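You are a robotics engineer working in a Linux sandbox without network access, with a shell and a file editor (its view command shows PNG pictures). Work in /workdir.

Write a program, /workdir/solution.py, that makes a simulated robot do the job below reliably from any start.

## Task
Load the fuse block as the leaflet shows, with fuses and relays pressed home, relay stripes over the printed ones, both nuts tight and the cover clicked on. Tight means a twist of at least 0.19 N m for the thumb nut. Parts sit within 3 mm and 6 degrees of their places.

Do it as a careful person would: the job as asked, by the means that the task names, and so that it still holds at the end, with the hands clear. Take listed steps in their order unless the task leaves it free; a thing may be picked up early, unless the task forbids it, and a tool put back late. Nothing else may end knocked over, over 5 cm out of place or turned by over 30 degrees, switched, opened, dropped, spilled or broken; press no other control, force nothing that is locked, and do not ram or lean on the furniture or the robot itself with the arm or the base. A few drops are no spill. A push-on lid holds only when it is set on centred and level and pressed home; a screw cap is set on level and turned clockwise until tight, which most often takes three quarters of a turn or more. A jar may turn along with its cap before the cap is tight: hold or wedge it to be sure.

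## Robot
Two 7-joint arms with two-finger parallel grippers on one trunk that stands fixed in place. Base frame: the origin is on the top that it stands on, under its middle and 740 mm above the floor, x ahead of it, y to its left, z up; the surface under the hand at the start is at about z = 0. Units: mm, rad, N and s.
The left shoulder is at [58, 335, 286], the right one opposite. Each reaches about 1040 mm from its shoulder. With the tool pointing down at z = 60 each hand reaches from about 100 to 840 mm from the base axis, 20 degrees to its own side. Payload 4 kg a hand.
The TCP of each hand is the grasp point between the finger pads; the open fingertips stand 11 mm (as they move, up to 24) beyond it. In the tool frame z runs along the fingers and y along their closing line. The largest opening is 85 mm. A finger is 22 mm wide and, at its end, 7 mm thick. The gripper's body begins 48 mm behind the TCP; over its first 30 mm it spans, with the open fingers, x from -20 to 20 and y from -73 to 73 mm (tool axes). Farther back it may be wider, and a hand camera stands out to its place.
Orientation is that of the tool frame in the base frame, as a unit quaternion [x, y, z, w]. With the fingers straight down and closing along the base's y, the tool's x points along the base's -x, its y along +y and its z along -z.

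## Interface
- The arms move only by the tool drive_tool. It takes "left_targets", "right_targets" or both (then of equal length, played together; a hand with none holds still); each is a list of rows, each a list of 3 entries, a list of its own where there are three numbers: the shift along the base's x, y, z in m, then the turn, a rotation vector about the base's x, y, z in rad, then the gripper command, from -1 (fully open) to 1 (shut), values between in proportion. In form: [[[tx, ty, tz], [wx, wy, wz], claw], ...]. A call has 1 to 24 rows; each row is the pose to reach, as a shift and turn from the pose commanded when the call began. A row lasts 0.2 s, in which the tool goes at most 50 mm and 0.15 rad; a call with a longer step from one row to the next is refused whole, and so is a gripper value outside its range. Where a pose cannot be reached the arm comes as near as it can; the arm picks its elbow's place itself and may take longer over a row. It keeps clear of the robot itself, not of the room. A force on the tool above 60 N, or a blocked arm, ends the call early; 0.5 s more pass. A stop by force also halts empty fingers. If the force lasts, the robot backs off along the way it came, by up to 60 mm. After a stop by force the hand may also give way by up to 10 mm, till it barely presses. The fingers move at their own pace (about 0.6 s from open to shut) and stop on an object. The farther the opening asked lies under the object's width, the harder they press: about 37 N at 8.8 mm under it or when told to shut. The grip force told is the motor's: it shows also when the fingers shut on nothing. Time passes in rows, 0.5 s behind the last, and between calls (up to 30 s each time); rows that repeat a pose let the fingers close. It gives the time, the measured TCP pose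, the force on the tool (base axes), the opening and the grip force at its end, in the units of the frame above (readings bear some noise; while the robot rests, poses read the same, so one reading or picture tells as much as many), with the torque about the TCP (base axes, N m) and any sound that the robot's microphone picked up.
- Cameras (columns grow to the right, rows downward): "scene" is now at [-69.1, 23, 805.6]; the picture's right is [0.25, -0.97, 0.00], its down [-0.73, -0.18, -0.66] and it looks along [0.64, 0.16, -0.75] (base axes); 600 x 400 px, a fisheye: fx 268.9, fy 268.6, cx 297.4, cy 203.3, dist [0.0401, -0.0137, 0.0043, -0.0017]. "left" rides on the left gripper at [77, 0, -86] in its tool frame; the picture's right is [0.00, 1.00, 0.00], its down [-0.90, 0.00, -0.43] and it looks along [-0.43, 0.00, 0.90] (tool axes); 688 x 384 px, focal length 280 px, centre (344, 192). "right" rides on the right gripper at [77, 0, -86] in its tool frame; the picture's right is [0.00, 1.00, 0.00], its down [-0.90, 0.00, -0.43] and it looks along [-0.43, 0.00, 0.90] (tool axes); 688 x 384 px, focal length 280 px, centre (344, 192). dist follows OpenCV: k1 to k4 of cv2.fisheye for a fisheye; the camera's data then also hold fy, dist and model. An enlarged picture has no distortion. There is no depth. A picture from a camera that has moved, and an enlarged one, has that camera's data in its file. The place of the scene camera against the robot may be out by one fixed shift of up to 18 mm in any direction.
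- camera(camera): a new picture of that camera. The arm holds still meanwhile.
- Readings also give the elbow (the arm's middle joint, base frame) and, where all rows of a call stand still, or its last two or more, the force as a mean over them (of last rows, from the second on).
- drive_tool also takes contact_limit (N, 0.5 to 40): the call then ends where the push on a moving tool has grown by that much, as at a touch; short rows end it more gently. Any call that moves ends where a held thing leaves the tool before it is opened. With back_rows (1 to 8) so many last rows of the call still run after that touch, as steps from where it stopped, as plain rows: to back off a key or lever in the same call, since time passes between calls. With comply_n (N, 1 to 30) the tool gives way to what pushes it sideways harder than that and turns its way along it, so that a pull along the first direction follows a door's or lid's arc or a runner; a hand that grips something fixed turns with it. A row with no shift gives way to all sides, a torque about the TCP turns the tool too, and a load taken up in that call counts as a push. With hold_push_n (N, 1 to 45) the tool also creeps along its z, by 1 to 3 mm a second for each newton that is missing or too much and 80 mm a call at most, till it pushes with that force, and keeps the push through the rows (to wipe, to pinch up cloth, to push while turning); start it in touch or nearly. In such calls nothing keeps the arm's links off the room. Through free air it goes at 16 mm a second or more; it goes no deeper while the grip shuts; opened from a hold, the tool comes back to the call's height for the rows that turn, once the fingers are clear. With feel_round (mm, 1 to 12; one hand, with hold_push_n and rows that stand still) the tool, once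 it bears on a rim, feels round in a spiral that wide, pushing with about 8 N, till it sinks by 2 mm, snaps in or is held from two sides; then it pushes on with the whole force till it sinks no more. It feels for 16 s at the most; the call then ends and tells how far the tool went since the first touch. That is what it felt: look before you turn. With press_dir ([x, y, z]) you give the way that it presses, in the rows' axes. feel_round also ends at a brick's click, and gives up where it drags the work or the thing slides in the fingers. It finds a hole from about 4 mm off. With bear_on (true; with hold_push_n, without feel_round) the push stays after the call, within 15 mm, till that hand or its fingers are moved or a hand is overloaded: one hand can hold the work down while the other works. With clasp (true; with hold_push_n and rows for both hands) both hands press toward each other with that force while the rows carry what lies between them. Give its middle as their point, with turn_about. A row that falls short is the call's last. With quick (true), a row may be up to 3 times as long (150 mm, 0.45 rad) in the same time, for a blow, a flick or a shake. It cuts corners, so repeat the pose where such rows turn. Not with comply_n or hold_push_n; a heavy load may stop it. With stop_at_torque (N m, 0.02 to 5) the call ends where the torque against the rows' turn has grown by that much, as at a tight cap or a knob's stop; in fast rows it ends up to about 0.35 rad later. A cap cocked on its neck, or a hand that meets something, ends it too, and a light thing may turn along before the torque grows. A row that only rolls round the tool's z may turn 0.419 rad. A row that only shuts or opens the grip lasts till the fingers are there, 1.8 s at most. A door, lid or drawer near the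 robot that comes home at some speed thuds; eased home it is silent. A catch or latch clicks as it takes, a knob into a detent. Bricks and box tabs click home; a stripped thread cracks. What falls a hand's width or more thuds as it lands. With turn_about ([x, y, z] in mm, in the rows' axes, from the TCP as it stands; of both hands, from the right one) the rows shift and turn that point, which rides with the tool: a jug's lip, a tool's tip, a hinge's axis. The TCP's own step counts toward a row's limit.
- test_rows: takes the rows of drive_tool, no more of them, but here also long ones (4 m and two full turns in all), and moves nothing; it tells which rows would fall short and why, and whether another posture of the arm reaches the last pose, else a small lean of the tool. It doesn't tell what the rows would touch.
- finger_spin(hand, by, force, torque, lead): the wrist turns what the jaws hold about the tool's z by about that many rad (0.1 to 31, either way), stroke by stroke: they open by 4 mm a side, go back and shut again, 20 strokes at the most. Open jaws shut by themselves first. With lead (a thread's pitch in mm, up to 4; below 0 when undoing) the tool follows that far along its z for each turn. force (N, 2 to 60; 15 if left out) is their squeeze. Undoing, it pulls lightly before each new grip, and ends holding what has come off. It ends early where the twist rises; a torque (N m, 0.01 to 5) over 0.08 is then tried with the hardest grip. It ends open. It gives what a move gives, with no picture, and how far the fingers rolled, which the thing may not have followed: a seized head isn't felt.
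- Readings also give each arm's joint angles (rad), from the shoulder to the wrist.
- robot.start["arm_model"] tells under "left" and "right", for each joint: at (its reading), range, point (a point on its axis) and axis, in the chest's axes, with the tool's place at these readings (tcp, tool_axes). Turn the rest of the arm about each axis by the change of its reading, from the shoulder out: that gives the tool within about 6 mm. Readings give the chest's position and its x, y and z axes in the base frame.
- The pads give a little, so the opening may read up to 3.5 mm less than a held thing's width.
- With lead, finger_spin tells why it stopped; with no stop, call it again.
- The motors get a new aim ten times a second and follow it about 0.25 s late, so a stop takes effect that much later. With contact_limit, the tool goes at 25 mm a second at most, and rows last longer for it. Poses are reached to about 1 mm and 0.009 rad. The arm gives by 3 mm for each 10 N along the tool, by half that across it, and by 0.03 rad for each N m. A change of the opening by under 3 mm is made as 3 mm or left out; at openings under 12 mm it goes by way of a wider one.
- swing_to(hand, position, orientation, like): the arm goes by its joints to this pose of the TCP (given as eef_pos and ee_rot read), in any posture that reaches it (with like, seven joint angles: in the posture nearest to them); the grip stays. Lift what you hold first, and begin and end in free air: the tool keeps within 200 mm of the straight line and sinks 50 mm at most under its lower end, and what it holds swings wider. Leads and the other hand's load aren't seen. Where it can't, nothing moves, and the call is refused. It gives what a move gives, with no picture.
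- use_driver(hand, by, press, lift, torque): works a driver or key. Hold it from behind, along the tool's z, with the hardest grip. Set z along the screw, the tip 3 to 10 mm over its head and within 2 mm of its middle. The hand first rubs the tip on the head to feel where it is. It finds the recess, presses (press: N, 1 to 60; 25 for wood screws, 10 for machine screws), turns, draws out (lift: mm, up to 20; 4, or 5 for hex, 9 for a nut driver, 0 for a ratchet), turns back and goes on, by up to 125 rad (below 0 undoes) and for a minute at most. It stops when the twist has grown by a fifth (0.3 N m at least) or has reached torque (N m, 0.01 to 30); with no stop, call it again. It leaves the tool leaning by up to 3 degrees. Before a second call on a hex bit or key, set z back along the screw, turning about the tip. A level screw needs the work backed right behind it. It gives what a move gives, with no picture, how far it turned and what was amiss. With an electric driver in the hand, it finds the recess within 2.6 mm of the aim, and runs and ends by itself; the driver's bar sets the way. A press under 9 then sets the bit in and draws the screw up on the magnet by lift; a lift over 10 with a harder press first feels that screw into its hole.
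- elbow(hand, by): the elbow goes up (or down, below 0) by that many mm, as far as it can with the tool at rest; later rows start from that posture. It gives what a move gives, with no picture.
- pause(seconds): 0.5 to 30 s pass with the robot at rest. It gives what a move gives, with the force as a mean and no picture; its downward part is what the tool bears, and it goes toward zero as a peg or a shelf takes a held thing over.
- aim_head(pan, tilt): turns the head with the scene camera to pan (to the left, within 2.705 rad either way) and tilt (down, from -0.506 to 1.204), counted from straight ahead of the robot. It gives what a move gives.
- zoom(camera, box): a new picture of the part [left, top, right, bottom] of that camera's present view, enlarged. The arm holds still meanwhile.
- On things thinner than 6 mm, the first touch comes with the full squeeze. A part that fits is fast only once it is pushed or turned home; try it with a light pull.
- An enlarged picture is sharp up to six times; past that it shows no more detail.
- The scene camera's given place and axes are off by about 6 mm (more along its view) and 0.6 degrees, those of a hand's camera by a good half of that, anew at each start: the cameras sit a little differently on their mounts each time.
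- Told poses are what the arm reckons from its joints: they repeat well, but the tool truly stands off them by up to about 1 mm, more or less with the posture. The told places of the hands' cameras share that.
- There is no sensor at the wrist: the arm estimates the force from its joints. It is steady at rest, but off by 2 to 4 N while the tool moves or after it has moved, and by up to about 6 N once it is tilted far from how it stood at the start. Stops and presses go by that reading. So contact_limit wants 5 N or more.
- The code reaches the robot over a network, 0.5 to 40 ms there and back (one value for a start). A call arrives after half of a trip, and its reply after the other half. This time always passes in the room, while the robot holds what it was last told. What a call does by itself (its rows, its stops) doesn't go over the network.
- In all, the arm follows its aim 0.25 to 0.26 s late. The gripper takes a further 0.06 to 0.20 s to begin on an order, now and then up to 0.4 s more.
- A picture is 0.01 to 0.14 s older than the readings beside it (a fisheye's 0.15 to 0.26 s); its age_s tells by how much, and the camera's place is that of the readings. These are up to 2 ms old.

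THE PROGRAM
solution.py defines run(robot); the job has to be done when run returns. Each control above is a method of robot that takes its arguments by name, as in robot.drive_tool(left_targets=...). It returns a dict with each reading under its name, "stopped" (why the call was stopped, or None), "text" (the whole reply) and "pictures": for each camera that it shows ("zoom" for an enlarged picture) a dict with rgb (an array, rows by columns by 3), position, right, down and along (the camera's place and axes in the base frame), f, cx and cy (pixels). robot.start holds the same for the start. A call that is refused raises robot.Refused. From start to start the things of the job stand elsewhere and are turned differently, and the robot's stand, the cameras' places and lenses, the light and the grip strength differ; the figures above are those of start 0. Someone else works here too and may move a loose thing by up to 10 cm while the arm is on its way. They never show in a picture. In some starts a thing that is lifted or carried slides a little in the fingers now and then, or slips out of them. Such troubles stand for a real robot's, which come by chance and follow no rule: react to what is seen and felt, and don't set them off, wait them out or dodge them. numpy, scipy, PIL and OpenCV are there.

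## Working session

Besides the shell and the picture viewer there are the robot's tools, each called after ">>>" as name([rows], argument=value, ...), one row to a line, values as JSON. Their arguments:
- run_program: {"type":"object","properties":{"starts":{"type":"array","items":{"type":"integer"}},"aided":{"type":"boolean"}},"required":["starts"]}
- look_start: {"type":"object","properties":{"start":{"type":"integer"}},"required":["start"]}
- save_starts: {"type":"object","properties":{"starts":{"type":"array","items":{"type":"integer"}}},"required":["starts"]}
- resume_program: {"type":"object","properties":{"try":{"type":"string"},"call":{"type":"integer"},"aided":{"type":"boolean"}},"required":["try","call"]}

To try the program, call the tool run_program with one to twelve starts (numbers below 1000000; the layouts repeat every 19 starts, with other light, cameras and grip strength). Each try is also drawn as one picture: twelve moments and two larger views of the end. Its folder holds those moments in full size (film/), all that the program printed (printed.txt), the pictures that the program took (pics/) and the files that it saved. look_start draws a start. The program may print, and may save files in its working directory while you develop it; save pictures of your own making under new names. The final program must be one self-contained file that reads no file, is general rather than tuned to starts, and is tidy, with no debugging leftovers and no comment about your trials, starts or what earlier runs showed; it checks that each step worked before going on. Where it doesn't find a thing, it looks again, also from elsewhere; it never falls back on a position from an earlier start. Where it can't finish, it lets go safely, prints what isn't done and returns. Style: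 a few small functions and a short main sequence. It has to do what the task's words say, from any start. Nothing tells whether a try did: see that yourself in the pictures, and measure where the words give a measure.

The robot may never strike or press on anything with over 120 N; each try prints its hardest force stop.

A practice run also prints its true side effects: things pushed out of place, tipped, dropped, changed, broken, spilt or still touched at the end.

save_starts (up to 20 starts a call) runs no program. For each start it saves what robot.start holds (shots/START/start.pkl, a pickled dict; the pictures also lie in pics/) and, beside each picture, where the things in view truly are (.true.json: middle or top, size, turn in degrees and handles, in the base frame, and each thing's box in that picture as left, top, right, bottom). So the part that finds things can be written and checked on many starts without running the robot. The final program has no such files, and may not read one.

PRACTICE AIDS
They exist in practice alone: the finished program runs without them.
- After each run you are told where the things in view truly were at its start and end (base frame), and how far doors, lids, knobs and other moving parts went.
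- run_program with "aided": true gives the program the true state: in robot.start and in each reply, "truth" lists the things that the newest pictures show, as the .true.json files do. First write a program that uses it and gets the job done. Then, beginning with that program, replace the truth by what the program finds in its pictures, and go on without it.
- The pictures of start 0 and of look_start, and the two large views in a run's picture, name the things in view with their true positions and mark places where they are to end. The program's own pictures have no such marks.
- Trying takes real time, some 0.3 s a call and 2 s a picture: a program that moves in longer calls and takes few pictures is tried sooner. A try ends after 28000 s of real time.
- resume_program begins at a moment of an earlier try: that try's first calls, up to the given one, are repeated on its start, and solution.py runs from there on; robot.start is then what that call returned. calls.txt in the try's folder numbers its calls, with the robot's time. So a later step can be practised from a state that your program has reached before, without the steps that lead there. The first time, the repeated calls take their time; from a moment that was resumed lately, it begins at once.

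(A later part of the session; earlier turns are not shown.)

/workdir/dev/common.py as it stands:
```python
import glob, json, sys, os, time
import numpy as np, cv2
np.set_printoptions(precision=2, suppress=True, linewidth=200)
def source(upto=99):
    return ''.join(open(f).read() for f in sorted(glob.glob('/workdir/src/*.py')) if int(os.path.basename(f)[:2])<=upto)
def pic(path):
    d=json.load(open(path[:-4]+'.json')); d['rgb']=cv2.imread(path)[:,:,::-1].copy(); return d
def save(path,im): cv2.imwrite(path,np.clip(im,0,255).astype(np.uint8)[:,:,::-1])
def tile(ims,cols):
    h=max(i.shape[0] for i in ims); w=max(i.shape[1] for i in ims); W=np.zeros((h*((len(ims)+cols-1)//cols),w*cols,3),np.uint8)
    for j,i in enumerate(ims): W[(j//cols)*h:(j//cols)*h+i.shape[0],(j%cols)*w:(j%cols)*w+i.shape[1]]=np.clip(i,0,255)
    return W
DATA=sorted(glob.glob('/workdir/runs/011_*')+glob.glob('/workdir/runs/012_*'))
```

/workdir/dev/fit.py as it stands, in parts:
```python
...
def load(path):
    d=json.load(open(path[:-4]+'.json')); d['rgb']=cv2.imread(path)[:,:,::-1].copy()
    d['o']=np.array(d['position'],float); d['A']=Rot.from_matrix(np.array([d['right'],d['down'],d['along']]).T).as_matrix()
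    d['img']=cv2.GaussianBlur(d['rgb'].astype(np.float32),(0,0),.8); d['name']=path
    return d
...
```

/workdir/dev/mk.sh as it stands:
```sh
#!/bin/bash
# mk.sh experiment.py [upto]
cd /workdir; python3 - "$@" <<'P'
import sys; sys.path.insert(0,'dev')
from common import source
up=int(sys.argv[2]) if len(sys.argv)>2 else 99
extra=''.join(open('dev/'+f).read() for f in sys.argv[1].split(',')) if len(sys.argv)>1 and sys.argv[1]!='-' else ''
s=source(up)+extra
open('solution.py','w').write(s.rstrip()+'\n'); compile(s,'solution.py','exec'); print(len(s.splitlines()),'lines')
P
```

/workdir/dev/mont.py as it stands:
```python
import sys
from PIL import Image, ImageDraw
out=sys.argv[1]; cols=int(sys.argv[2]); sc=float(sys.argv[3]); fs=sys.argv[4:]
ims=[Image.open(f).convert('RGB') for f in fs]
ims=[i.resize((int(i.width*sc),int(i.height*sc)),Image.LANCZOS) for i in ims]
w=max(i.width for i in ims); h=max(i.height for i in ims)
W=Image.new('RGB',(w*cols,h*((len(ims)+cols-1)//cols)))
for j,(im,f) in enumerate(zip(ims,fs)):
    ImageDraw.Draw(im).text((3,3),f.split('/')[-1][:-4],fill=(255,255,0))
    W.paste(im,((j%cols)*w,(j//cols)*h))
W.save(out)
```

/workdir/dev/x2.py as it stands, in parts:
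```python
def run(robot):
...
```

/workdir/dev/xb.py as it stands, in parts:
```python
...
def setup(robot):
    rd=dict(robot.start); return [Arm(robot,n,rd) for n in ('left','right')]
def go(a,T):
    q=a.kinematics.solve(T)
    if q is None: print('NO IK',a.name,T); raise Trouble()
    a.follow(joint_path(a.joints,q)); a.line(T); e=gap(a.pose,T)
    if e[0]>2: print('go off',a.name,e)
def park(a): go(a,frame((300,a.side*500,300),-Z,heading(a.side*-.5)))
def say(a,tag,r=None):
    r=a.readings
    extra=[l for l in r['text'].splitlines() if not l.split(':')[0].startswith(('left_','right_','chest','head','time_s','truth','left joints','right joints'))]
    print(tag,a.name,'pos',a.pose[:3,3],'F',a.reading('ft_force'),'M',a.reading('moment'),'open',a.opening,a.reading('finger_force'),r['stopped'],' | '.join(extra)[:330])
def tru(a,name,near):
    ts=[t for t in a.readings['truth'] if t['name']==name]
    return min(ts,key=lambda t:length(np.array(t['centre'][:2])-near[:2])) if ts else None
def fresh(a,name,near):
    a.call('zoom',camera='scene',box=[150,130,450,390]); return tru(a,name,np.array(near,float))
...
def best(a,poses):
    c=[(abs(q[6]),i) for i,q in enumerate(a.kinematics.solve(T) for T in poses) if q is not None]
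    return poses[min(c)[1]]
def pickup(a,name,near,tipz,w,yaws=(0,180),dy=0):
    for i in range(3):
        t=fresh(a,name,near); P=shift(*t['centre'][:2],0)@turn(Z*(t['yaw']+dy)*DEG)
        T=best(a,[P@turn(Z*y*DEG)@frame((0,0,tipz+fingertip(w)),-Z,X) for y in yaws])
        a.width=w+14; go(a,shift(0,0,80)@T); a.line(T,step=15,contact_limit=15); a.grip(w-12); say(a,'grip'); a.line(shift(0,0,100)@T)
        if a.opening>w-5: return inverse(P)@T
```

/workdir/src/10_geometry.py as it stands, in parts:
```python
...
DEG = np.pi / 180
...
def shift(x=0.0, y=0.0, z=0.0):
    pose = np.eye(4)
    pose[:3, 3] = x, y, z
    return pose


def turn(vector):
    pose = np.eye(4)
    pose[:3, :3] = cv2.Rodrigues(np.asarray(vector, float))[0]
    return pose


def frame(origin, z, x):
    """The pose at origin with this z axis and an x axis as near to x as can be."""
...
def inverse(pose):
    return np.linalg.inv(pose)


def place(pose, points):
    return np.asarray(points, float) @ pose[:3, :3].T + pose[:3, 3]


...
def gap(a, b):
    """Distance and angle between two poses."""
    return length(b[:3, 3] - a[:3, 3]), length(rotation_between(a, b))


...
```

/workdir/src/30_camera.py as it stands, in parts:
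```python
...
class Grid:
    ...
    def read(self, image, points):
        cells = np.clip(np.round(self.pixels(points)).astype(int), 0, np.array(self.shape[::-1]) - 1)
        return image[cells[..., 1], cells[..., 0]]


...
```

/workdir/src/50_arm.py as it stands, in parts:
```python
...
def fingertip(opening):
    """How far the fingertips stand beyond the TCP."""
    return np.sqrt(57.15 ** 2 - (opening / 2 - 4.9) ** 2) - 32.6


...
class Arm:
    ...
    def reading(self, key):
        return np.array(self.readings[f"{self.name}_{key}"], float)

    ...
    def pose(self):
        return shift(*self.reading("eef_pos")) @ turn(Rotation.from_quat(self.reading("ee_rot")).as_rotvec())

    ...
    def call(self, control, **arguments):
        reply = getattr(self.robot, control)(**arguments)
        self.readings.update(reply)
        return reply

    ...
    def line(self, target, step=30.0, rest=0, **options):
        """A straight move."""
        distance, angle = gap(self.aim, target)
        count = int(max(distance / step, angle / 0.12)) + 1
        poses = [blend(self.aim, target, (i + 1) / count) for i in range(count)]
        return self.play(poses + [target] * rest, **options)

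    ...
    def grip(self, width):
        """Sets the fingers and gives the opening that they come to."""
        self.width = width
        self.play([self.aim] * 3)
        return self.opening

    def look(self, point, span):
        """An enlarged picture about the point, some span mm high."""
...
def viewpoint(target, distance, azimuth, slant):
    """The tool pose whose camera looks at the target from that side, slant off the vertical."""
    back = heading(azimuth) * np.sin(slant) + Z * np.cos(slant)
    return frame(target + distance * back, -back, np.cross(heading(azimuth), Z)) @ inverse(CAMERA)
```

```bash
cd /workdir; cat > dev/last.sh <<'E'
#!/bin/bash
# montage of hand pictures of the last run: last.sh cols scale [first] [count]
cd /workdir; r=${RUN:-$(ls -dt runs/* | head -1)}
python3 - $r "$@" <<'P'
import sys,subprocess; sys.path.insert(0,'dev')
from common import *
fs=[f for f in sorted(glob.glob(sys.argv[1]+'/pics/*.png'),key=lambda f:int(os.path.basename(f).split('_')[0])) if not os.path.basename(f).startswith('000_') and json.load(open(f[:-4]+'.json'))['position'][2]<700]
a=int(sys.argv[4]) if len(sys.argv)>4 else 0; n=int(sys.argv[5]) if len(sys.argv)>5 else 999
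print(len(fs)); subprocess.run(['python3','dev/mont.py','pics/m.png',sys.argv[2],sys.argv[3]]+fs[a:][:n])
P
E
chmod +x dev/last.sh; dev/last.sh 3 .7; r=$(ls -dt runs/* | head -1); head -16 $r/printed.txt | cut -c1-300
```

```text
8
grip right pos [ 445.8 -266.7   28.3] F [-0.4 -1.8 -0.6] M [ 0.27 -0.25  0.03] open 6.7 0.0 None 
grip right pos [ 358.9 -272.9   28.4] F [1.6 0.  0.9] M [-0.08  0.13 -0.05] open 17.9 36.8 None 
{'name': 'main fuse link', 'centre': [299.0, 118.0, 58.0], 'size': [68.0, 18.0, 15.0], 'yaw': 91.0, 'tilt': 1, 'foot_top_z': [50.0, 65.0]} [298.72 118.74  28.  ]
z18 right pos [298.8 119.3  74.6] F [0.5 0.8 0. ] M [-0.09  0.06  0.04] open 17.9 36.8 None 
z16 right pos [298.7 119.3  72.7] F [-0.3  0.8  0.1] M [-0.09 -0.2   0.12] open 17.9 37.0 None 
z14 right pos [298.8 118.6  70.5] F [-0.2  0.9  0.6] M [-0.03 -0.12  0.09] open 17.9 37.2 None 
z10 right pos [298.7 118.6  66.3] F [-0.4  0.7 -0.5] M [-0.16 -0.14  0.04] open 17.9 36.6 None 
z6 right pos [298.7 119.2  62.2] F [-0.3  0.3  0.2] M [-0.18 -0.17  0.14] open 17.9 36.8 None 
z2 right pos [298.7 119.2  59. ] F [-0.4  0.6  0.2] M [-0.19 -0.28  0.13] open 17.9 36.5 None 
z0 right pos [298.7 118.7  56.2] F [-0.8 -0.3  0.5] M [-0.05 -0.32  0.12] open 17.9 36.4 None 
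z-2 right pos [298.7 118.9  56.1] F [-1.3 -1.2  4. ] M [ 0.06 -0.32  0.12] open 17.9 36.7 None 
z-4 right pos [298.8 119.   56.1] F [-1.7 -2.4  8. ] M [ 0.   -0.29  0.14] open 17.9 36.5 None 
{'name': 'main fuse link', 'centre': [299.0, 119.0, 36.0], 'size': [68.0, 18.0, 15.0], 'yaw': 90.0, 'tilt': 0, 'foot_top_z': [28.0, 43.0]}
grip right pos [149.3  -4.5  28.2] F [ 0.5 -0.5  1.1] M [ 0.12 -0.19  0.03] open 25.9 37.3 None 
{'name': 'thumb nut', 'centre': [299.0, 94.0, 57.0], 'size': [26.0, 26.0, 14.0], 'yaw': -180.0, 'tilt': 1, 'foot_top_z': [49.0, 64.0]} [298.93  93.74  30.  ] [298.93  93.74  57.97]
z17 right pos [298.6  94.1  74.8] F [ 1.4 -0.5  0. ] M [ 0.   -0.07 -0.05] open 25.9 37.0 None 
```

View /workdir/pics/m.png

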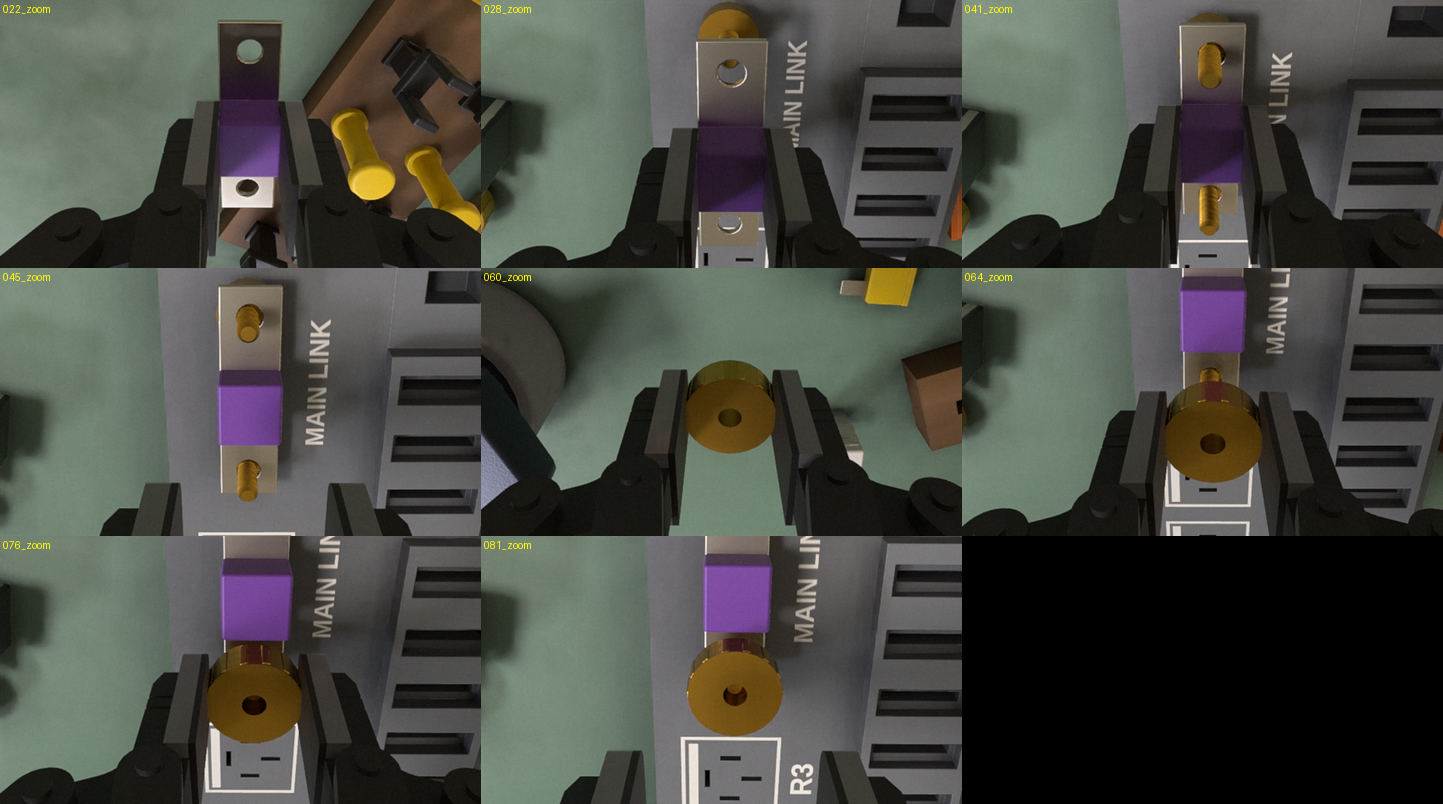

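```bash
cd /workdir; cat > dev/x3.py <<'E'
def run(robot):
    L,R=setup(robot); park(L); park(R)
    BL=shift(329.3,52,0)@turn(Z*90.5*DEG)
    G=pickup(R,'main fuse link',(446,-267),4,18)
    S=BL@shift(67,30,28); T=best(R,[S@G,S@turn(Z*np.pi)@G])
    go(R,shift(0,0,60)@T); R.line(shift(0,0,22)@T); R.line(T,step=4,contact_limit=6)
    R.grip(30); R.line(shift(0,0,60)@T); park(R)
    G=pickup(R,'thumb nut',(149,-5),4,26,yaws=(0,90,180,270))
    S=BL@shift(42,30,30); T=best(R,[S@turn(Z*y)@frame((0,0,4+fingertip(26)),-Z,X) for y in (0,np.pi)])
    go(R,shift(0,0,60)@T); R.line(shift(0,0,20)@T); R.line(shift(0,0,3)@T,step=3,contact_limit=6); say(R,'set')
    R.grip(36)
    def st():
        n=fresh(R,'thumb nut',S[:3,3]); b=tru(R,'fuse block',S[:3,3]); print('   ',n and (n['centre'],n['yaw'],n['foot_top_z']),b['centre'],b['yaw'],[t for t in R.readings['truth'] if t['name'] in ('thumb nut',)][0].keys())
    T=shift(0,0,10.5)@T
    for i in range(3):
        R.line(T@turn(-Z*1.5)); R.grip(18); say(R,'g'); st()
        R.line(T@turn(Z*1.5),rest=2,stop_at_torque=.15); say(R,'t'); st()
        R.grip(36); st()
    R.line(T); R.look(place(S,(0,0,5)),80)
    r=R.call('finger_spin',hand='right',by=3,force=15,lead=1); say(R,'spin'); print(r['text'][:600]); st()
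    R.look(place(S,(0,0,5)),80)
E
dev/mk.sh xb.py,x3.py
```

```text
382 lines
```

>>> run_program(starts=[0], aided=true)

```text
start 0: the program ran to its end; ended at 119 s after 63 calls; force stops 0; side effects: none; picture: runs/016_start0/film.png
truly, at the start (base frame, mm): fuse block middle [329.0, 52.0, 23.0], turned 91.0 degrees; main fuse link middle [446.0, -267.0, 8.0], turned 30.0 degrees; fuse puller middle [177.0, -112.0, 19.0], turned 72.0 degrees; yellow fuse middle [222.0, -29.0, 5.0], turned 156.0 degrees; red fuse middle [65.0, 109.0, 5.0], turned 162.0 degrees; green fuse middle [186.0, 418.0, 5.0], turned -39.0 degrees; blue fuse middle [389.0, 447.0, 5.0], turned 63.0 degrees; yellow fuse middle [463.0, 266.0, 5.0], turned -34.0 degrees; orange fuse middle [407.0, 65.0, 5.0], turned 13.0 degrees; green fuse middle [438.0, 171.0, 5.0], turned -6.0 degrees; red fuse middle [163.0, 125.0, 5.0], turned -83.0 degrees; blue fuse middle [126.0, 280.0, 5.0], turned 42.0 degrees; relay middle [289.0, -298.0, 14.0], turned -2.0 degrees; relay middle [480.0, -164.0, 14.0], turned -128.0 degrees; relay middle [199.0, 91.0, 14.0], turned -101.0 degrees; thumb nut middle [149.0, -5.0, 7.0], turned 159.0 degrees
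truly, at the end (base frame, mm): fuse block middle [329.0, 52.0, 23.0], turned 90.0 degrees; main fuse link middle [299.0, 120.0, 36.0], turned 90.0 degrees; fuse puller middle [177.0, -112.0, 19.0], turned 72.0 degrees; yellow fuse middle [222.0, -29.0, 5.0], turned 156.0 degrees; red fuse middle [65.0, 109.0, 5.0], turned 162.0 degrees; green fuse middle [186.0, 418.0, 5.0], turned -39.0 degrees; blue fuse middle [389.0, 447.0, 5.0], turned 63.0 degrees; yellow fuse middle [463.0, 266.0, 5.0], turned -34.0 degrees; orange fuse middle [407.0, 65.0, 5.0], turned 13.0 degrees; green fuse middle [438.0, 171.0, 5.0], turned -6.0 degrees; red fuse middle [163.0, 125.0, 5.0], turned -83.0 degrees; blue fuse middle [126.0, 280.0, 5.0], turned 42.0 degrees; relay middle [289.0, -298.0, 14.0], turned -2.0 degrees; relay middle [480.0, -164.0, 14.0], turned -128.0 degrees; relay middle [199.0, 91.0, 14.0], turned -101.0 degrees; thumb nut middle [299.0, 94.0, 41.0], turned -122.0 degrees
 dict_keys(['name', 'centre', 'size', 'yaw', 'tilt', 'foot_top_z'])
    ([299.0, 94.0, 42.0], 9.0, [35.0, 49.0]) [329.0, 52.0, 23.0] 90.0 dict_keys(['name', 'centre', 'size', 'yaw', 'tilt', 'foot_top_z'])
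g right pos [299.2  93.7  68.2] F [ 0.2 -2.2  0.3] M [ 0.13 -0.25  0.09] open 25.3 23.7 None 
    ([299.0, 94.0, 42.0], 9.0, [35.0, 49.0]) [329.0, 52.0, 23.0] 90.0 dict_keys(['name', 'centre', 'size', 'yaw', 'tilt', 'foot_top_z'])
t right pos [298.7  94.2  67.6] F [ 1.7 -0.8  1.5] M [0.05 0.08 0.02] open 24.0 20.8 None 
    ([300.0, 95.0, 42.0], -153.0, [35.0, 49.0]) [330.0, 53.0, 23.0] 90.0 dict_keys(['name', 'centre', 'size', 'yaw', 'tilt', 'foot_top_z'])
    ([300.0, 95.0, 42.0], -153.0, [35.0, 49.0]) [330.0, 53.0, 23.0] 90.0 dict_keys(['name', 'centre', 'size', 'yaw', 'tilt', 'foot_top_z'])
g right pos [298.8  93.9  68.3] F [ 1.2 -0.6  1.6] M [-0.05 -0.12 -0.03] open 25.0 22.4 None 
    ([299.0, 94.0, 42.0], -154.0, [35.0, 49.0]) [330.0, 52.0, 23.0] 90.0 dict_keys(['name', 'centre', 'size', 'yaw', 'tilt', 'foot_top_z'])
t right pos [299.2  93.7  67.8] F [ 0.9 -2.5 -0.7] M [ 0.25 -0.09 -0.04] open 24.0 20.0 stopped in row 24 (right hand): the torque grew by the amount asked; the commanded pose is now the measured one stopped in row 24 (right hand): the torque grew by the amount asked; the commanded pose is now the measured one
    ([299.0, 94.0, 42.0], 50.0, [35.0, 49.0]) [329.0, 52.0, 23.0] 90.0 dict_keys(['name', 'centre', 'size', 'yaw', 'tilt', 'foot_top_z'])
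    ([299.0, 94.0, 42.0], 50.0, [35.0, 49.0]) [329.0, 52.0, 23.0] 90.0 dict_keys(['name', 'centre', 'size', 'yaw', 'tilt', 'foot_top_z'])
spin right pos [299.1  93.8  68. ] F [ 1.3 -0.7  1. ] M [ 0.13  0.05 -0.01] open 38.7 0.0 None fingers rolled: 3.002 | strokes: 2
time_s: 118.8
left_eef_pos: [300.2, 500.0, 300.3]
left_ee_rot: [0.969, -0.245, -0.001, -0.002]
left_ft_force: [0.1, -0.6, -0.1]
left_mean force: [0.1, -0.58, -0.07]
left_moment: [0.16, 0.12, -0.14]
left_opening: 85.1
left_finger_force: 0.0
left_joint angles: [-0.955, -0.003, -0.335, 1.887, 0.003, 1.257, 1.114]
left_elbow: [52.9, 331.0, 706.9]
right_eef_pos: [299.1, 93.8, 68.0]
right_ee_rot: [0.76, -0.649, -0.002, 0.0]
right_ft_force: [1.3, -0.7, 1.0]
right_mean force: [1.34, -0.45, 0.86]
right_moment: [0.13, 0.05, -0.01]
right_opening: 38.7
right_finger_force: 0.0
right_joint angles: [1.393, 0
    ([299.0, 94.0, 41.0], -122.0, [34.0, 48.0]) [329.0, 52.0, 23.0] 90.0 dict_keys(['name', 'centre', 'size', 'yaw', 'tilt', 'foot_top_z'])
```

```bash
cd /workdir; r=$(ls -dt runs/* | head -1); cut -c1-260 $r/printed.txt | sed 's/dict_keys.*//' | head -30; ls $r
```

```text
grip right pos [ 445.9 -266.8   28.7] F [-1.1 -1.6  0.4] M [ 0.3  -0.33  0.03] open 17.9 36.3 None 
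grip right pos [149.2  -5.3  27.6] F [ 1.4 -0.7 -0.1] M [ 0.13 -0.03 -0.01] open 25.9 37.0 None 
set right pos [299.1  93.6  63.3] F [ 1.  -0.9  3.7] M [-0.03  0.24  0.08] open 25.9 36.6 None 
g right pos [298.4  93.9  68.4] F [ 1.1  0.4 -1.1] M [-0.08  0.04  0.01] open 25.9 25.5 None 
    ([299.0, 94.0, 43.0], -180.0, [36.0, 50.0]) [330.0, 52.0, 23.0] 90.0 
t right pos [299.3  93.6  67.9] F [ 1.5 -2.3 -0.1] M [0.25 0.   0.09] open 25.9 25.8 None 
    ([299.0, 94.0, 42.0], 9.0, [35.0, 49.0]) [329.0, 52.0, 23.0] 90.0 
    ([299.0, 94.0, 42.0], 9.0, [35.0, 49.0]) [329.0, 52.0, 23.0] 90.0 
g right pos [299.2  93.7  68.2] F [ 0.2 -2.2  0.3] M [ 0.13 -0.25  0.09] open 25.3 23.7 None 
    ([299.0, 94.0, 42.0], 9.0, [35.0, 49.0]) [329.0, 52.0, 23.0] 90.0 
t right pos [298.7  94.2  67.6] F [ 1.7 -0.8  1.5] M [0.05 0.08 0.02] open 24.0 20.8 None 
    ([300.0, 95.0, 42.0], -153.0, [35.0, 49.0]) [330.0, 53.0, 23.0] 90.0 
    ([300.0, 95.0, 42.0], -153.0, [35.0, 49.0]) [330.0, 53.0, 23.0] 90.0 
g right pos [298.8  93.9  68.3] F [ 1.2 -0.6  1.6] M [-0.05 -0.12 -0.03] open 25.0 22.4 None 
    ([299.0, 94.0, 42.0], -154.0, [35.0, 49.0]) [330.0, 52.0, 23.0] 90.0 
t right pos [299.2  93.7  67.8] F [ 0.9 -2.5 -0.7] M [ 0.25 -0.09 -0.04] open 24.0 20.0 stopped in row 24 (right hand): the torque grew by the amount asked; the commanded pose is now the measured one stopped in row 24 (right hand): the torque grew by the amoun
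    ([299.0, 94.0, 42.0], 50.0, [35.0, 49.0]) [329.0, 52.0, 23.0] 90.0 
    ([299.0, 94.0, 42.0], 50.0, [35.0, 49.0]) [329.0, 52.0, 23.0] 90.0 
spin right pos [299.1  93.8  68. ] F [ 1.3 -0.7  1. ] M [ 0.13  0.05 -0.01] open 38.7 0.0 None fingers rolled: 3.002 | strokes: 2
time_s: 118.8
left_eef_pos: [300.2, 500.0, 300.3]
left_ee_rot: [0.969, -0.245, -0.001, -0.002]
left_ft_force: [0.1, -0.6, -0.1]
left_mean force: [0.1, -0.58, -0.07]
left_moment: [0.16, 0.12, -0.14]
left_opening: 85.1
left_finger_force: 0.0
left_joint angles: [-0.955, -0.003, -0.335, 1.887, 0.003, 1.257, 1.114]
left_elbow: [52.9, 331.0, 706.9]
right_eef_pos: [299.1, 93.8, 68.0]
calls.txt
film
film.png
pics
printed.txt
solution.py
```

```bash
cd /workdir; python3 - <<'E'
s=open('dev/x3.py').read()
s=s[:s.index("    def st():")]+'''
    def st():
        n=fresh(R,'thumb nut',S[:3,3]); b=tru(R,'fuse block',S[:3,3]); return '%s %s %s'%(n and (n['centre'],n['yaw'],n['foot_top_z']),b['centre'],b['yaw'])
    def at(a,dz=0): return S@turn(-Z*a*DEG)@shift(-4,0,dz)@inverse(S)@T
    for i in range(44):
        R.line(at(-30)); R.grip(14); m0=R.reading('moment')[2]
        r=R.line(at(30),rest=1); m1=R.reading('moment')[2]; g=np.degrees(gap(R.pose,at(30))[1]); f=R.reading('ft_force'); h=[l for l in r['text'].splitlines() if 'heard' in l]
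        R.grip(35); m2=R.reading('moment')[2]
        print(i,m0,m1,m2,'lag %.1f'%g,f,h,r['stopped'],st() if i%4==0 or i>30 else '')
    R.look(place(S,(0,0,5)),80)
'''
open('dev/x4.py','w').write(s)
E
dev/mk.sh xb.py,x4.py
```

```text
382 lines
```

>>> run_program(starts=[0], aided=true)

```text
start 0: the program ran to its end; ended at 395 s after 231 calls; force stops 0; side effects: none; picture: runs/017_start0/film.png
truly, at the start (base frame, mm): fuse block middle [329.0, 52.0, 23.0], turned 91.0 degrees; main fuse link middle [446.0, -267.0, 8.0], turned 30.0 degrees; fuse puller middle [177.0, -112.0, 19.0], turned 72.0 degrees; yellow fuse middle [222.0, -29.0, 5.0], turned 156.0 degrees; red fuse middle [65.0, 109.0, 5.0], turned 162.0 degrees; green fuse middle [186.0, 418.0, 5.0], turned -39.0 degrees; blue fuse middle [389.0, 447.0, 5.0], turned 63.0 degrees; yellow fuse middle [463.0, 266.0, 5.0], turned -34.0 degrees; orange fuse middle [407.0, 65.0, 5.0], turned 13.0 degrees; green fuse middle [438.0, 171.0, 5.0], turned -6.0 degrees; red fuse middle [163.0, 125.0, 5.0], turned -83.0 degrees; blue fuse middle [126.0, 280.0, 5.0], turned 42.0 degrees; relay middle [289.0, -298.0, 14.0], turned -2.0 degrees; relay middle [480.0, -164.0, 14.0], turned -128.0 degrees; relay middle [199.0, 91.0, 14.0], turned -101.0 degrees; thumb nut middle [149.0, -5.0, 7.0], turned 159.0 degrees
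truly, at the end (base frame, mm): fuse block middle [303.0, 66.0, 23.0], turned 60.0 degrees; main fuse link middle [310.0, 139.0, 35.0], turned 61.0 degrees; fuse puller middle [177.0, -112.0, 19.0], turned 72.0 degrees; yellow fuse middle [179.0, -5.0, 5.0], turned 158.0 degrees; red fuse middle [65.0, 109.0, 5.0], turned 162.0 degrees; green fuse middle [186.0, 418.0, 5.0], turned -39.0 degrees; blue fuse middle [389.0, 447.0, 5.0], turned 63.0 degrees; yellow fuse middle [463.0, 266.0, 5.0], turned -34.0 degrees; orange fuse middle [407.0, 65.0, 5.0], turned 13.0 degrees; green fuse middle [438.0, 171.0, 5.0], turned -6.0 degrees; red fuse middle [163.0, 125.0, 5.0], turned -83.0 degrees; blue fuse middle [126.0, 280.0, 5.0], turned 42.0 degrees; relay middle [289.0, -298.0, 14.0], turned -2.0 degrees; relay middle [480.0, -164.0, 14.0], turned -128.0 degrees; relay middle [199.0, 91.0, 14.0], turned -101.0 degrees; thumb nut middle [298.0, 117.0, 37.0], turned 120.0 degrees
.09 -0.1 lag 0.3 [-0.8  1.6  1.1] [] None 
20 -0.08 -0.08 -0.05 lag 0.3 [-0.5  0.1  1.7] [] None ([299.0, 94.0, 39.0], 8.0, [32.0, 46.0]) [329.0, 51.0, 23.0] 89.0
21 0.0 0.02 0.04 lag 0.1 [-0.6 -0.4  0.4] [] None 
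22 -0.03 -0.07 -0.06 lag 0.1 [ 2.1 -0.4  2.2] [] None 
23 0.06 0.01 -0.01 lag 0.4 [0.9 0.1 1.7] [] None 
24 0.06 -0.02 -0.03 lag 0.2 [-0.9  0.   1.2] [] None ([299.0, 94.0, 39.0], 128.0, [32.0, 46.0]) [329.0, 52.0, 23.0] 89.0
25 -0.03 0.1 0.01 lag 0.3 [-0.9 -1.4 -0.1] [] None 
26 0.09 -0.04 -0.01 lag 0.2 [ 0.1 -0.3  0.7] [] None 
27 0.05 -0.1 -0.08 lag 0.1 [-1.5 -1.8 -0.4] [] None 
28 0.06 -0.08 -0.16 lag 0.2 [ 1.2 -1.2  0.6] [] None ([300.0, 94.0, 38.0], -113.0, [31.0, 45.0]) [329.0, 52.0, 23.0] 89.0
29 0.07 -0.05 -0.03 lag 0.2 [-0.2 -0.6  2.5] [] None 
30 -0.06 -0.08 -0.11 lag 0.3 [1.1 0.9 0.9] [] None 
31 0.06 -0.02 -0.04 lag 0.2 [0.8 0.  0.7] [] None ([299.0, 94.0, 38.0], 68.0, [31.0, 45.0]) [328.0, 52.0, 23.0] 89.0
32 -0.04 0.04 0.05 lag 0.2 [-0.1 -1.5  0.8] [] None ([299.0, 94.0, 37.0], 8.0, [30.0, 44.0]) [329.0, 52.0, 23.0] 89.0
33 -0.05 -0.05 -0.02 lag 0.1 [-0.6 -0.5  0.8] [] None ([299.0, 94.0, 37.0], -52.0, [30.0, 44.0]) [328.0, 51.0, 23.0] 89.0
34 -0.05 -0.04 0.03 lag 0.3 [ 1.3 -1.2 -0.3] [] None ([299.0, 94.0, 37.0], -112.0, [30.0, 44.0]) [328.0, 52.0, 23.0] 89.0
35 -0.11 -0.03 -0.05 lag 0.1 [ 1.2 -0.9  1.1] [] None ([300.0, 94.0, 37.0], -172.0, [30.0, 44.0]) [329.0, 52.0, 23.0] 89.0
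36 -0.12 0.23 0.05 lag 0.2 [ 0.5 -1.   1.8] [] None ([299.0, 94.0, 37.0], 131.0, [30.0, 44.0]) [312.0, 44.0, 23.0] 69.0
37 -0.1 0.03 0.04 lag 0.3 [ 0.6 -3.7  1.3] [] stopped in row 10 (right hand): the held thing left the tool; the commanded pose is now the measured one ([306.0, 110.0, 37.0], 117.0, [30.0, 44.0]) [308.0, 58.0, 23.0] 57.0
38 -0.14 -0.03 -0.02 lag 0.2 [-1.8 -2.   0.8] [] None ([299.0, 117.0, 37.0], 120.0, [30.0, 44.0]) [303.0, 66.0, 23.0] 60.0
39 -0.01 0.08 0.05 lag 0.3 [-0.8 -0.7  0.5] [] None ([299.0, 117.0, 37.0], 120.0, [30.0, 44.0]) [303.0, 66.0, 23.0] 60.0
40 -0.07 0.07 0.06 lag 0.1 [ 1.5 -1.2  0.7] [] None ([298.0, 117.0, 37.0], 120.0, [30.0, 44.0]) [303.0, 66.0, 23.0] 60.0
41 0.03 -0.02 -0.03 lag 0.2 [ 0.6  0.3 -0.6] [] None ([298.0, 117.0, 37.0], 120.0, [30.0, 44.0]) [303.0, 66.0, 23.0] 60.0
42 -0.13 -0.02 0.01 lag 0.2 [ 0.4 -1.5  0.9] [] None ([298.0, 117.0, 37.0], 120.0, [30.0, 44.0]) [303.0, 66.0, 23.0] 60.0
43 0.07 -0.03 -0.02 lag 0.4 [ 0.8 -0.4  1.6] [] None ([298.0, 117.0, 37.0], 120.0, [30.0, 44.0]) [303.0, 66.0, 23.0] 60.0
```

```bash
cd /workdir; r=$(ls -dt runs/* | head -1); cut -c1-200 $r/printed.txt | head -36
```

```text
grip right pos [ 445.9 -266.9   28.3] F [-0.4 -1.8  0. ] M [ 0.29 -0.21  0.02] open 17.9 36.3 None 
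grip right pos [149.1  -4.3  28.3] F [ 1.9 -0.4  0.1] M [ 0.06  0.06 -0.02] open 25.9 37.0 None 
set right pos [299.1  94.2  64. ] F [1.2 0.4 0. ] M [0.01 0.14 0.16] open 25.9 36.9 stopped in row 6 (right hand): the force on the tool changed by as much as was asked; the commanded pose now lies on
0 -0.06 -0.03 -0.01 lag 0.3 [-0.5 -0.7 -0.5] [] None ([299.0, 94.0, 43.0], 126.0, [36.0, 50.0]) [329.0, 52.0, 23.0] 90.0
1 -0.05 -0.02 -0.01 lag 0.1 [0.  0.  1.7] [] None 
2 0.09 0.01 -0.03 lag 0.3 [-0.3 -1.2  0.5] [] None 
3 -0.05 -0.06 -0.04 lag 0.1 [-0.1  0.5  1.4] [] None 
4 0.02 -0.04 -0.04 lag 0.3 [ 0.7 -1.   2.2] [] None ([299.0, 95.0, 42.0], -113.0, [35.0, 49.0]) [329.0, 53.0, 23.0] 90.0
5 -0.03 -0.14 -0.15 lag 0.2 [1.6 0.4 0.6] [] None 
6 0.05 0.03 0.08 lag 0.3 [0.1 0.2 0.8] [] None 
7 -0.07 -0.11 -0.15 lag 0.2 [-0.7 -0.1  1.9] [] None 
8 0.02 0.07 0.05 lag 0.1 [-0.5  0.8  0. ] [] None ([299.0, 94.0, 41.0], 7.0, [34.0, 48.0]) [329.0, 52.0, 23.0] 90.0
9 0.11 0.01 0.01 lag 0.2 [-0.1 -0.3  0.8] [] None 
10 0.08 0.09 0.13 lag 0.2 [-1.1 -2.4  1.1] [] None 
11 -0.08 0.05 0.04 lag 0.3 [ 0.7 -0.1  0.2] [] None 
12 0.13 0.01 0.06 lag 0.2 [2.  1.6 1.2] [] None ([300.0, 95.0, 41.0], 128.0, [34.0, 48.0]) [329.0, 52.0, 23.0] 89.0
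13 0.03 0.08 0.08 lag 0.2 [-0.2 -0.6 -0.2] [] None 
14 0.01 -0.07 -0.1 lag 0.3 [-0.8 -0.4  0.7] [] None 
15 0.01 0.03 0.05 lag 0.0 [ 0.6 -1.   1.8] [] None 
16 0.03 -0.06 -0.01 lag 0.3 [ 0.5 -0.4  0.8] [] None ([299.0, 94.0, 40.0], -112.0, [33.0, 47.0]) [329.0, 52.0, 23.0] 89.0
17 0.03 0.03 0.12 lag 0.3 [-0.5 -0.9  0.1] [] None 
18 0.01 -0.11 -0.07 lag 0.0 [ 0.4 -1.1  0.5] [] None 
19 0.09 -0.09 -0.1 lag 0.3 [-0.8  1.6  1.1] [] None 
20 -0.08 -0.08 -0.05 lag 0.3 [-0.5  0.1  1.7] [] None ([299.0, 94.0, 39.0], 8.0, [32.0, 46.0]) [329.0, 51.0, 23.0] 89.0
21 0.0 0.02 0.04 lag 0.1 [-0.6 -0.4  0.4] [] None 
22 -0.03 -0.07 -0.06 lag 0.1 [ 2.1 -0.4  2.2] [] None 
23 0.06 0.01 -0.01 lag 0.4 [0.9 0.1 1.7] [] None 
24 0.06 -0.02 -0.03 lag 0.2 [-0.9  0.   1.2] [] None ([299.0, 94.0, 39.0], 128.0, [32.0, 46.0]) [329.0, 52.0, 23.0] 89.0
25 -0.03 0.1 0.01 lag 0.3 [-0.9 -1.4 -0.1] [] None 
26 0.09 -0.04 -0.01 lag 0.2 [ 0.1 -0.3  0.7] [] None 
27 0.05 -0.1 -0.08 lag 0.1 [-1.5 -1.8 -0.4] [] None 
28 0.06 -0.08 -0.16 lag 0.2 [ 1.2 -1.2  0.6] [] None ([300.0, 94.0, 38.0], -113.0, [31.0, 45.0]) [329.0, 52.0, 23.0] 89.0
29 0.07 -0.05 -0.03 lag 0.2 [-0.2 -0.6  2.5] [] None 
30 -0.06 -0.08 -0.11 lag 0.3 [1.1 0.9 0.9] [] None 
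31 0.06 -0.02 -0.04 lag 0.2 [0.8 0.  0.7] [] None ([299.0, 94.0, 38.0], 68.0, [31.0, 45.0]) [328.0, 52.0, 23.0] 89.0
32 -0.04 0.04 0.05 lag 0.2 [-0.1 -1.5  0.8] [] None ([299.0, 94.0, 37.0], 8.0, [30.0, 44.0]) [329.0, 52.0, 23.0] 89.0
```

```bash
cd /workdir; python3 - <<'E'
s=open('dev/x4.py').read()
s=s[:s.index("    for i in range(44):")]+'''
    T=shift(0,0,2)@T
    for i in range(35):
        R.line(at(-30)); R.grip(14); R.line(at(30)); R.grip(35)
    print(st())
    def M(n=1): return np.mean([R.call('pause',seconds=.5)['right_moment'][2] for _ in range(n)])
    for i in range(6):
        R.line(at(-30)); R.grip(14); R.line(at(-30,-7),rest=1); out=[M()]; print('F',R.reading('ft_force'),R.pose[:3,3])
        for a in range(-25,31,5):
            r=R.line(at(a,-7),rest=1); out.append(R.reading('moment')[2])
            if 'heard' in r['text'] or r['stopped']: say(R,'a%d'%a)
        print(i,np.array(out),'pauses',np.array([M() for _ in range(5)]),'lag',np.degrees(gap(R.pose,at(30))[1]),R.reading('ft_force'))
        R.line(at(28,-7),rest=1); m=M(3); R.line(at(28)); R.grip(35)
        print('   unwound %.2f'%m,st())
    R.look(place(S,(0,0,5)),80)
'''
open('dev/x5.py','w').write(s)
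E
dev/mk.sh xb.py,x5.py
```

```text
391 lines
```

>>> run_program(starts=[0], aided=true)

```text
start 0: the program ran to its end; ended at 487 s after 343 calls; force stops 0; side effects: none; picture: runs/018_start0/film.png
truly, at the start (base frame, mm): fuse block middle [329.0, 52.0, 23.0], turned 91.0 degrees; main fuse link middle [446.0, -267.0, 8.0], turned 30.0 degrees; fuse puller middle [177.0, -112.0, 19.0], turned 72.0 degrees; yellow fuse middle [222.0, -29.0, 5.0], turned 156.0 degrees; red fuse middle [65.0, 109.0, 5.0], turned 162.0 degrees; green fuse middle [186.0, 418.0, 5.0], turned -39.0 degrees; blue fuse middle [389.0, 447.0, 5.0], turned 63.0 degrees; yellow fuse middle [463.0, 266.0, 5.0], turned -34.0 degrees; orange fuse middle [407.0, 65.0, 5.0], turned 13.0 degrees; green fuse middle [438.0, 171.0, 5.0], turned -6.0 degrees; red fuse middle [163.0, 125.0, 5.0], turned -83.0 degrees; blue fuse middle [126.0, 280.0, 5.0], turned 42.0 degrees; relay middle [289.0, -298.0, 14.0], turned -2.0 degrees; relay middle [480.0, -164.0, 14.0], turned -128.0 degrees; relay middle [199.0, 91.0, 14.0], turned -101.0 degrees; thumb nut middle [149.0, -5.0, 7.0], turned 159.0 degrees
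truly, at the end (base frame, mm): fuse block middle [322.0, 73.0, 23.0], turned 84.0 degrees; main fuse link middle [298.0, 142.0, 35.0], turned 84.0 degrees; fuse puller middle [177.0, -112.0, 19.0], turned 72.0 degrees; yellow fuse middle [222.0, -29.0, 5.0], turned 156.0 degrees; red fuse middle [65.0, 109.0, 5.0], turned 162.0 degrees; green fuse middle [186.0, 418.0, 5.0], turned -39.0 degrees; blue fuse middle [389.0, 447.0, 5.0], turned 63.0 degrees; yellow fuse middle [463.0, 266.0, 5.0], turned -34.0 degrees; orange fuse middle [410.0, 65.0, 5.0], turned 9.0 degrees; green fuse middle [438.0, 171.0, 5.0], turned -6.0 degrees; red fuse middle [163.0, 125.0, 5.0], turned -83.0 degrees; blue fuse middle [126.0, 280.0, 5.0], turned 42.0 degrees; relay middle [289.0, -298.0, 14.0], turned -2.0 degrees; relay middle [480.0, -164.0, 14.0], turned -128.0 degrees; relay middle [199.0, 91.0, 14.0], turned -101.0 degrees; thumb nut middle [296.0, 118.0, 37.0], turned 137.0 degrees
.1   0.03] open 25.9 36.5 None 
set right pos [298.5  93.3  72.9] F [ 0.8 -1.1 -1.1] M [-0.06  0.07  0.07] open 25.9 37.0 stopped in row 5 (right hand): the force on the tool changed by as much as was asked; the commanded pose now lies on the row's line, as far along as the tool got stopped in row 5 (right hand): the force on the tool changed by as much as was asked; the commanded pose now lies on the row's line, as far along as the tool got
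([299.0, 95.0, 37.0], -111.0, [30.0, 44.0]) [329.0, 52.0, 23.0] 89.0
F [-0.3 -3.9 14.7] [301.5  90.3  59.9]
0 [-0.02  0.01  0.05  0.12  0.05 -0.01 -0.06 -0.07  0.   -0.03 -0.08 -0.11  0.01] pauses [-0.04 -0.03 -0.03 -0.05 -0.02] lag 0.3625050755009444 [-0.6 -4.9 13.8]
   unwound -0.07 ([299.0, 95.0, 37.0], -170.0, [30.0, 44.0]) [329.0, 53.0, 23.0] 89.0
F [-1.  -2.  13.8] [301.5  90.7  60.1]
1 [-0.02 -0.1  -0.04  0.11  0.01  0.21  0.26  0.43  0.57  0.34  0.24  0.21  0.24] pauses [0.19 0.11 0.1  0.08 0.07] lag 0.4830970792181481 [-0.3 -1.2 11.3]
   unwound -0.09 ([299.0, 95.0, 37.0], 149.0, [30.0, 44.0]) [329.0, 52.0, 23.0] 89.0
F [ 0.1 -3.3 11.7] [301.7  89.8  60.1]
2 [0.25 0.43 0.4  0.29 0.07 0.19 0.03 0.02 0.33 0.5  0.27 0.38 0.25] pauses [ 0.24 -0.02  0.17  0.02  0.3 ] lag 0.371054689579793 [-1.6 -0.6  3.5]
   unwound -0.00 ([300.0, 95.0, 37.0], 144.0, [30.0, 44.0]) [328.0, 52.0, 23.0] 87.0
F [ 0.8 -5.1 14. ] [302.   90.2  59.8]
3 [-0.1   0.27  0.28  0.23  0.21  0.15  0.07  0.   -0.1   0.21  0.57  0.37  0.22] pauses [ 0.1   0.2   0.06  0.17 -0.05] lag 0.3529320360353422 [ 0.5 -0.2  6.4]
   unwound 0.07 ([300.0, 96.0, 37.0], 139.0, [30.0, 44.0]) [326.0, 51.0, 23.0] 84.0
F [-2.5 -6.5 15.6] [300.7  89.5  60.4]
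a25 right pos [295.8  88.2  52.9] F [ 1.8 -1.2  1.4] M [ 0.07  0.11 -0.08] open 14.1 0.5 stopped in row 2 (right hand): the held thing left the tool; the commanded pose is now the measured one stopped in row 2 (right hand): the held thing left the tool; the commanded pose is now the measured one
4 [-0.08  0.44  0.53  0.51  0.41  0.53  0.12  0.15  0.19  0.26  0.14 -0.08 -0.06] pauses [-0.05 -0.04 -0.04 -0.05 -0.06] lag 0.4001330437949741 [-0.8 -2.4  1.1]
   unwound -0.06 ([308.0, 110.0, 37.0], 135.0, [30.0, 44.0]) [332.0, 64.0, 23.0] 82.0
F [ 1.7 -1.6  1.8] [300.6  89.8  52.7]
5 [ 0.   -0.1   0.09 -0.03  0.02  0.04 -0.02  0.02  0.04  0.21  0.16  0.24  0.16] pauses [0.15 0.15 0.16 0.16 0.16] lag 0.26847681035256693 [-0.1 -1.9  0.6]
   unwound 0.09 ([296.0, 118.0, 37.0], 137.0, [30.0, 44.0]) [322.0, 73.0, 23.0] 84.0
```

```bash
cd /workdir; r=$(ls -dt runs/* | head -1); cut -c1-250 $r/printed.txt | head -16
```

```text
grip right pos [ 445.9 -266.8   28.7] F [-1.1 -1.6  0.4] M [ 0.3  -0.33  0.03] open 17.9 36.3 None 
grip right pos [148.8  -5.6  28.5] F [ 0.3 -1.1  0.8] M [ 0.04 -0.1   0.03] open 25.9 36.5 None 
set right pos [298.5  93.3  72.9] F [ 0.8 -1.1 -1.1] M [-0.06  0.07  0.07] open 25.9 37.0 stopped in row 5 (right hand): the force on the tool changed by as much as was asked; the commanded pose now lies on the row's line, as far along as the tool go
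([299.0, 95.0, 37.0], -111.0, [30.0, 44.0]) [329.0, 52.0, 23.0] 89.0
F [-0.3 -3.9 14.7] [301.5  90.3  59.9]
0 [-0.02  0.01  0.05  0.12  0.05 -0.01 -0.06 -0.07  0.   -0.03 -0.08 -0.11  0.01] pauses [-0.04 -0.03 -0.03 -0.05 -0.02] lag 0.3625050755009444 [-0.6 -4.9 13.8]
   unwound -0.07 ([299.0, 95.0, 37.0], -170.0, [30.0, 44.0]) [329.0, 53.0, 23.0] 89.0
F [-1.  -2.  13.8] [301.5  90.7  60.1]
1 [-0.02 -0.1  -0.04  0.11  0.01  0.21  0.26  0.43  0.57  0.34  0.24  0.21  0.24] pauses [0.19 0.11 0.1  0.08 0.07] lag 0.4830970792181481 [-0.3 -1.2 11.3]
   unwound -0.09 ([299.0, 95.0, 37.0], 149.0, [30.0, 44.0]) [329.0, 52.0, 23.0] 89.0
F [ 0.1 -3.3 11.7] [301.7  89.8  60.1]
2 [0.25 0.43 0.4  0.29 0.07 0.19 0.03 0.02 0.33 0.5  0.27 0.38 0.25] pauses [ 0.24 -0.02  0.17  0.02  0.3 ] lag 0.371054689579793 [-1.6 -0.6  3.5]
   unwound -0.00 ([300.0, 95.0, 37.0], 144.0, [30.0, 44.0]) [328.0, 52.0, 23.0] 87.0
F [ 0.8 -5.1 14. ] [302.   90.2  59.8]
3 [-0.1   0.27  0.28  0.23  0.21  0.15  0.07  0.   -0.1   0.21  0.57  0.37  0.22] pauses [ 0.1   0.2   0.06  0.17 -0.05] lag 0.3529320360353422 [ 0.5 -0.2  6.4]
   unwound 0.07 ([300.0, 96.0, 37.0], 139.0, [30.0, 44.0]) [326.0, 51.0, 23.0] 84.0
```

```bash
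cd /workdir; cat > dev/x6.py <<'E'
def descend(a,T,zs,fmax=26):
    out=[]
    for z in zs:
        r=a.line(shift(0,0,z)@T,rest=1); f=a.reading('ft_force'); h=[l for l in r['text'].splitlines() if 'heard' in l]
        out.append('%g:%.1f/%.0f%s'%(z,a.pose[2,3]-T[2,3],f[2],h or ''))
        if f[2]>fmax or r['stopped']: break
    print(' '.join(out),'xy',(a.pose-T)[:2,3],f,r['stopped'])
def run(robot):
    L,R=setup(robot); park(L); park(R)
    BL=shift(329.3,52,0)@turn(Z*90.5*DEG)
    G=pickup(R,'fuse puller',(177,-112),24,18); R.look(place(R.pose,(0,0,30)),80)
    S=BL@shift(98,-31,0); T=best(R,[S@G,S@turn(Z*np.pi)@G])
    go(R,shift(0,0,60)@T); R.line(shift(0,0,26)@T); R.look(place(S,(0,0,25)),80); print(fresh(R,'fuse puller',S[:3,3]),S[:3,3])
    descend(R,T,range(22,-12,-2))
    R.grip(30); R.line(shift(0,0,60)@T); R.look(place(S,(0,0,25)),80);print(fresh(R,'fuse puller',S[:3,3]))
    park(R)
    T=viewpoint(np.array([470,20,20]),260,2.4,10*DEG); go(L,T); L.call('camera',camera='left'); print([t for t in L.readings['truth'] if 'cover' in t['name'] or 'block' in t['name']])
    t=[t for t in L.readings['truth'] if 'cover' in t['name']][0]; C=shift(*t['centre'][:2],0)@turn(Z*t['yaw']*DEG)
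    T=best(L,[C@turn(Z*y)@frame((0,0,10+fingertip(42)),-Z,X) for y in (0,np.pi)]); G=inverse(C)@T
    L.width=60; go(L,shift(0,0,80)@T); L.line(T,step=15,contact_limit=15); L.grip(30); say(L,'cover'); L.line(shift(0,0,100)@T); L.call('camera',camera='left')
    S=BL@shift(-12,-31,20); T=best(L,[S@G,S@turn(Z*np.pi)@G])
    go(L,shift(0,0,70)@T); L.line(shift(0,0,30)@T); L.call('camera',camera='left'); print([t for t in L.readings['truth'] if 'cover' in t['name'] or 'block' in t['name']],S[:3,3])
    descend(L,T,range(12,-22,-2),35); L.call('camera',camera='left')
    L.grip(60); L.line(shift(0,0,90)@T); L.call('camera',camera='left'); print([t for t in L.readings['truth'] if 'cover' in t['name'] or 'block' in t['name']])
E
dev/mk.sh xb.py,x6.py
```

```text
385 lines
```

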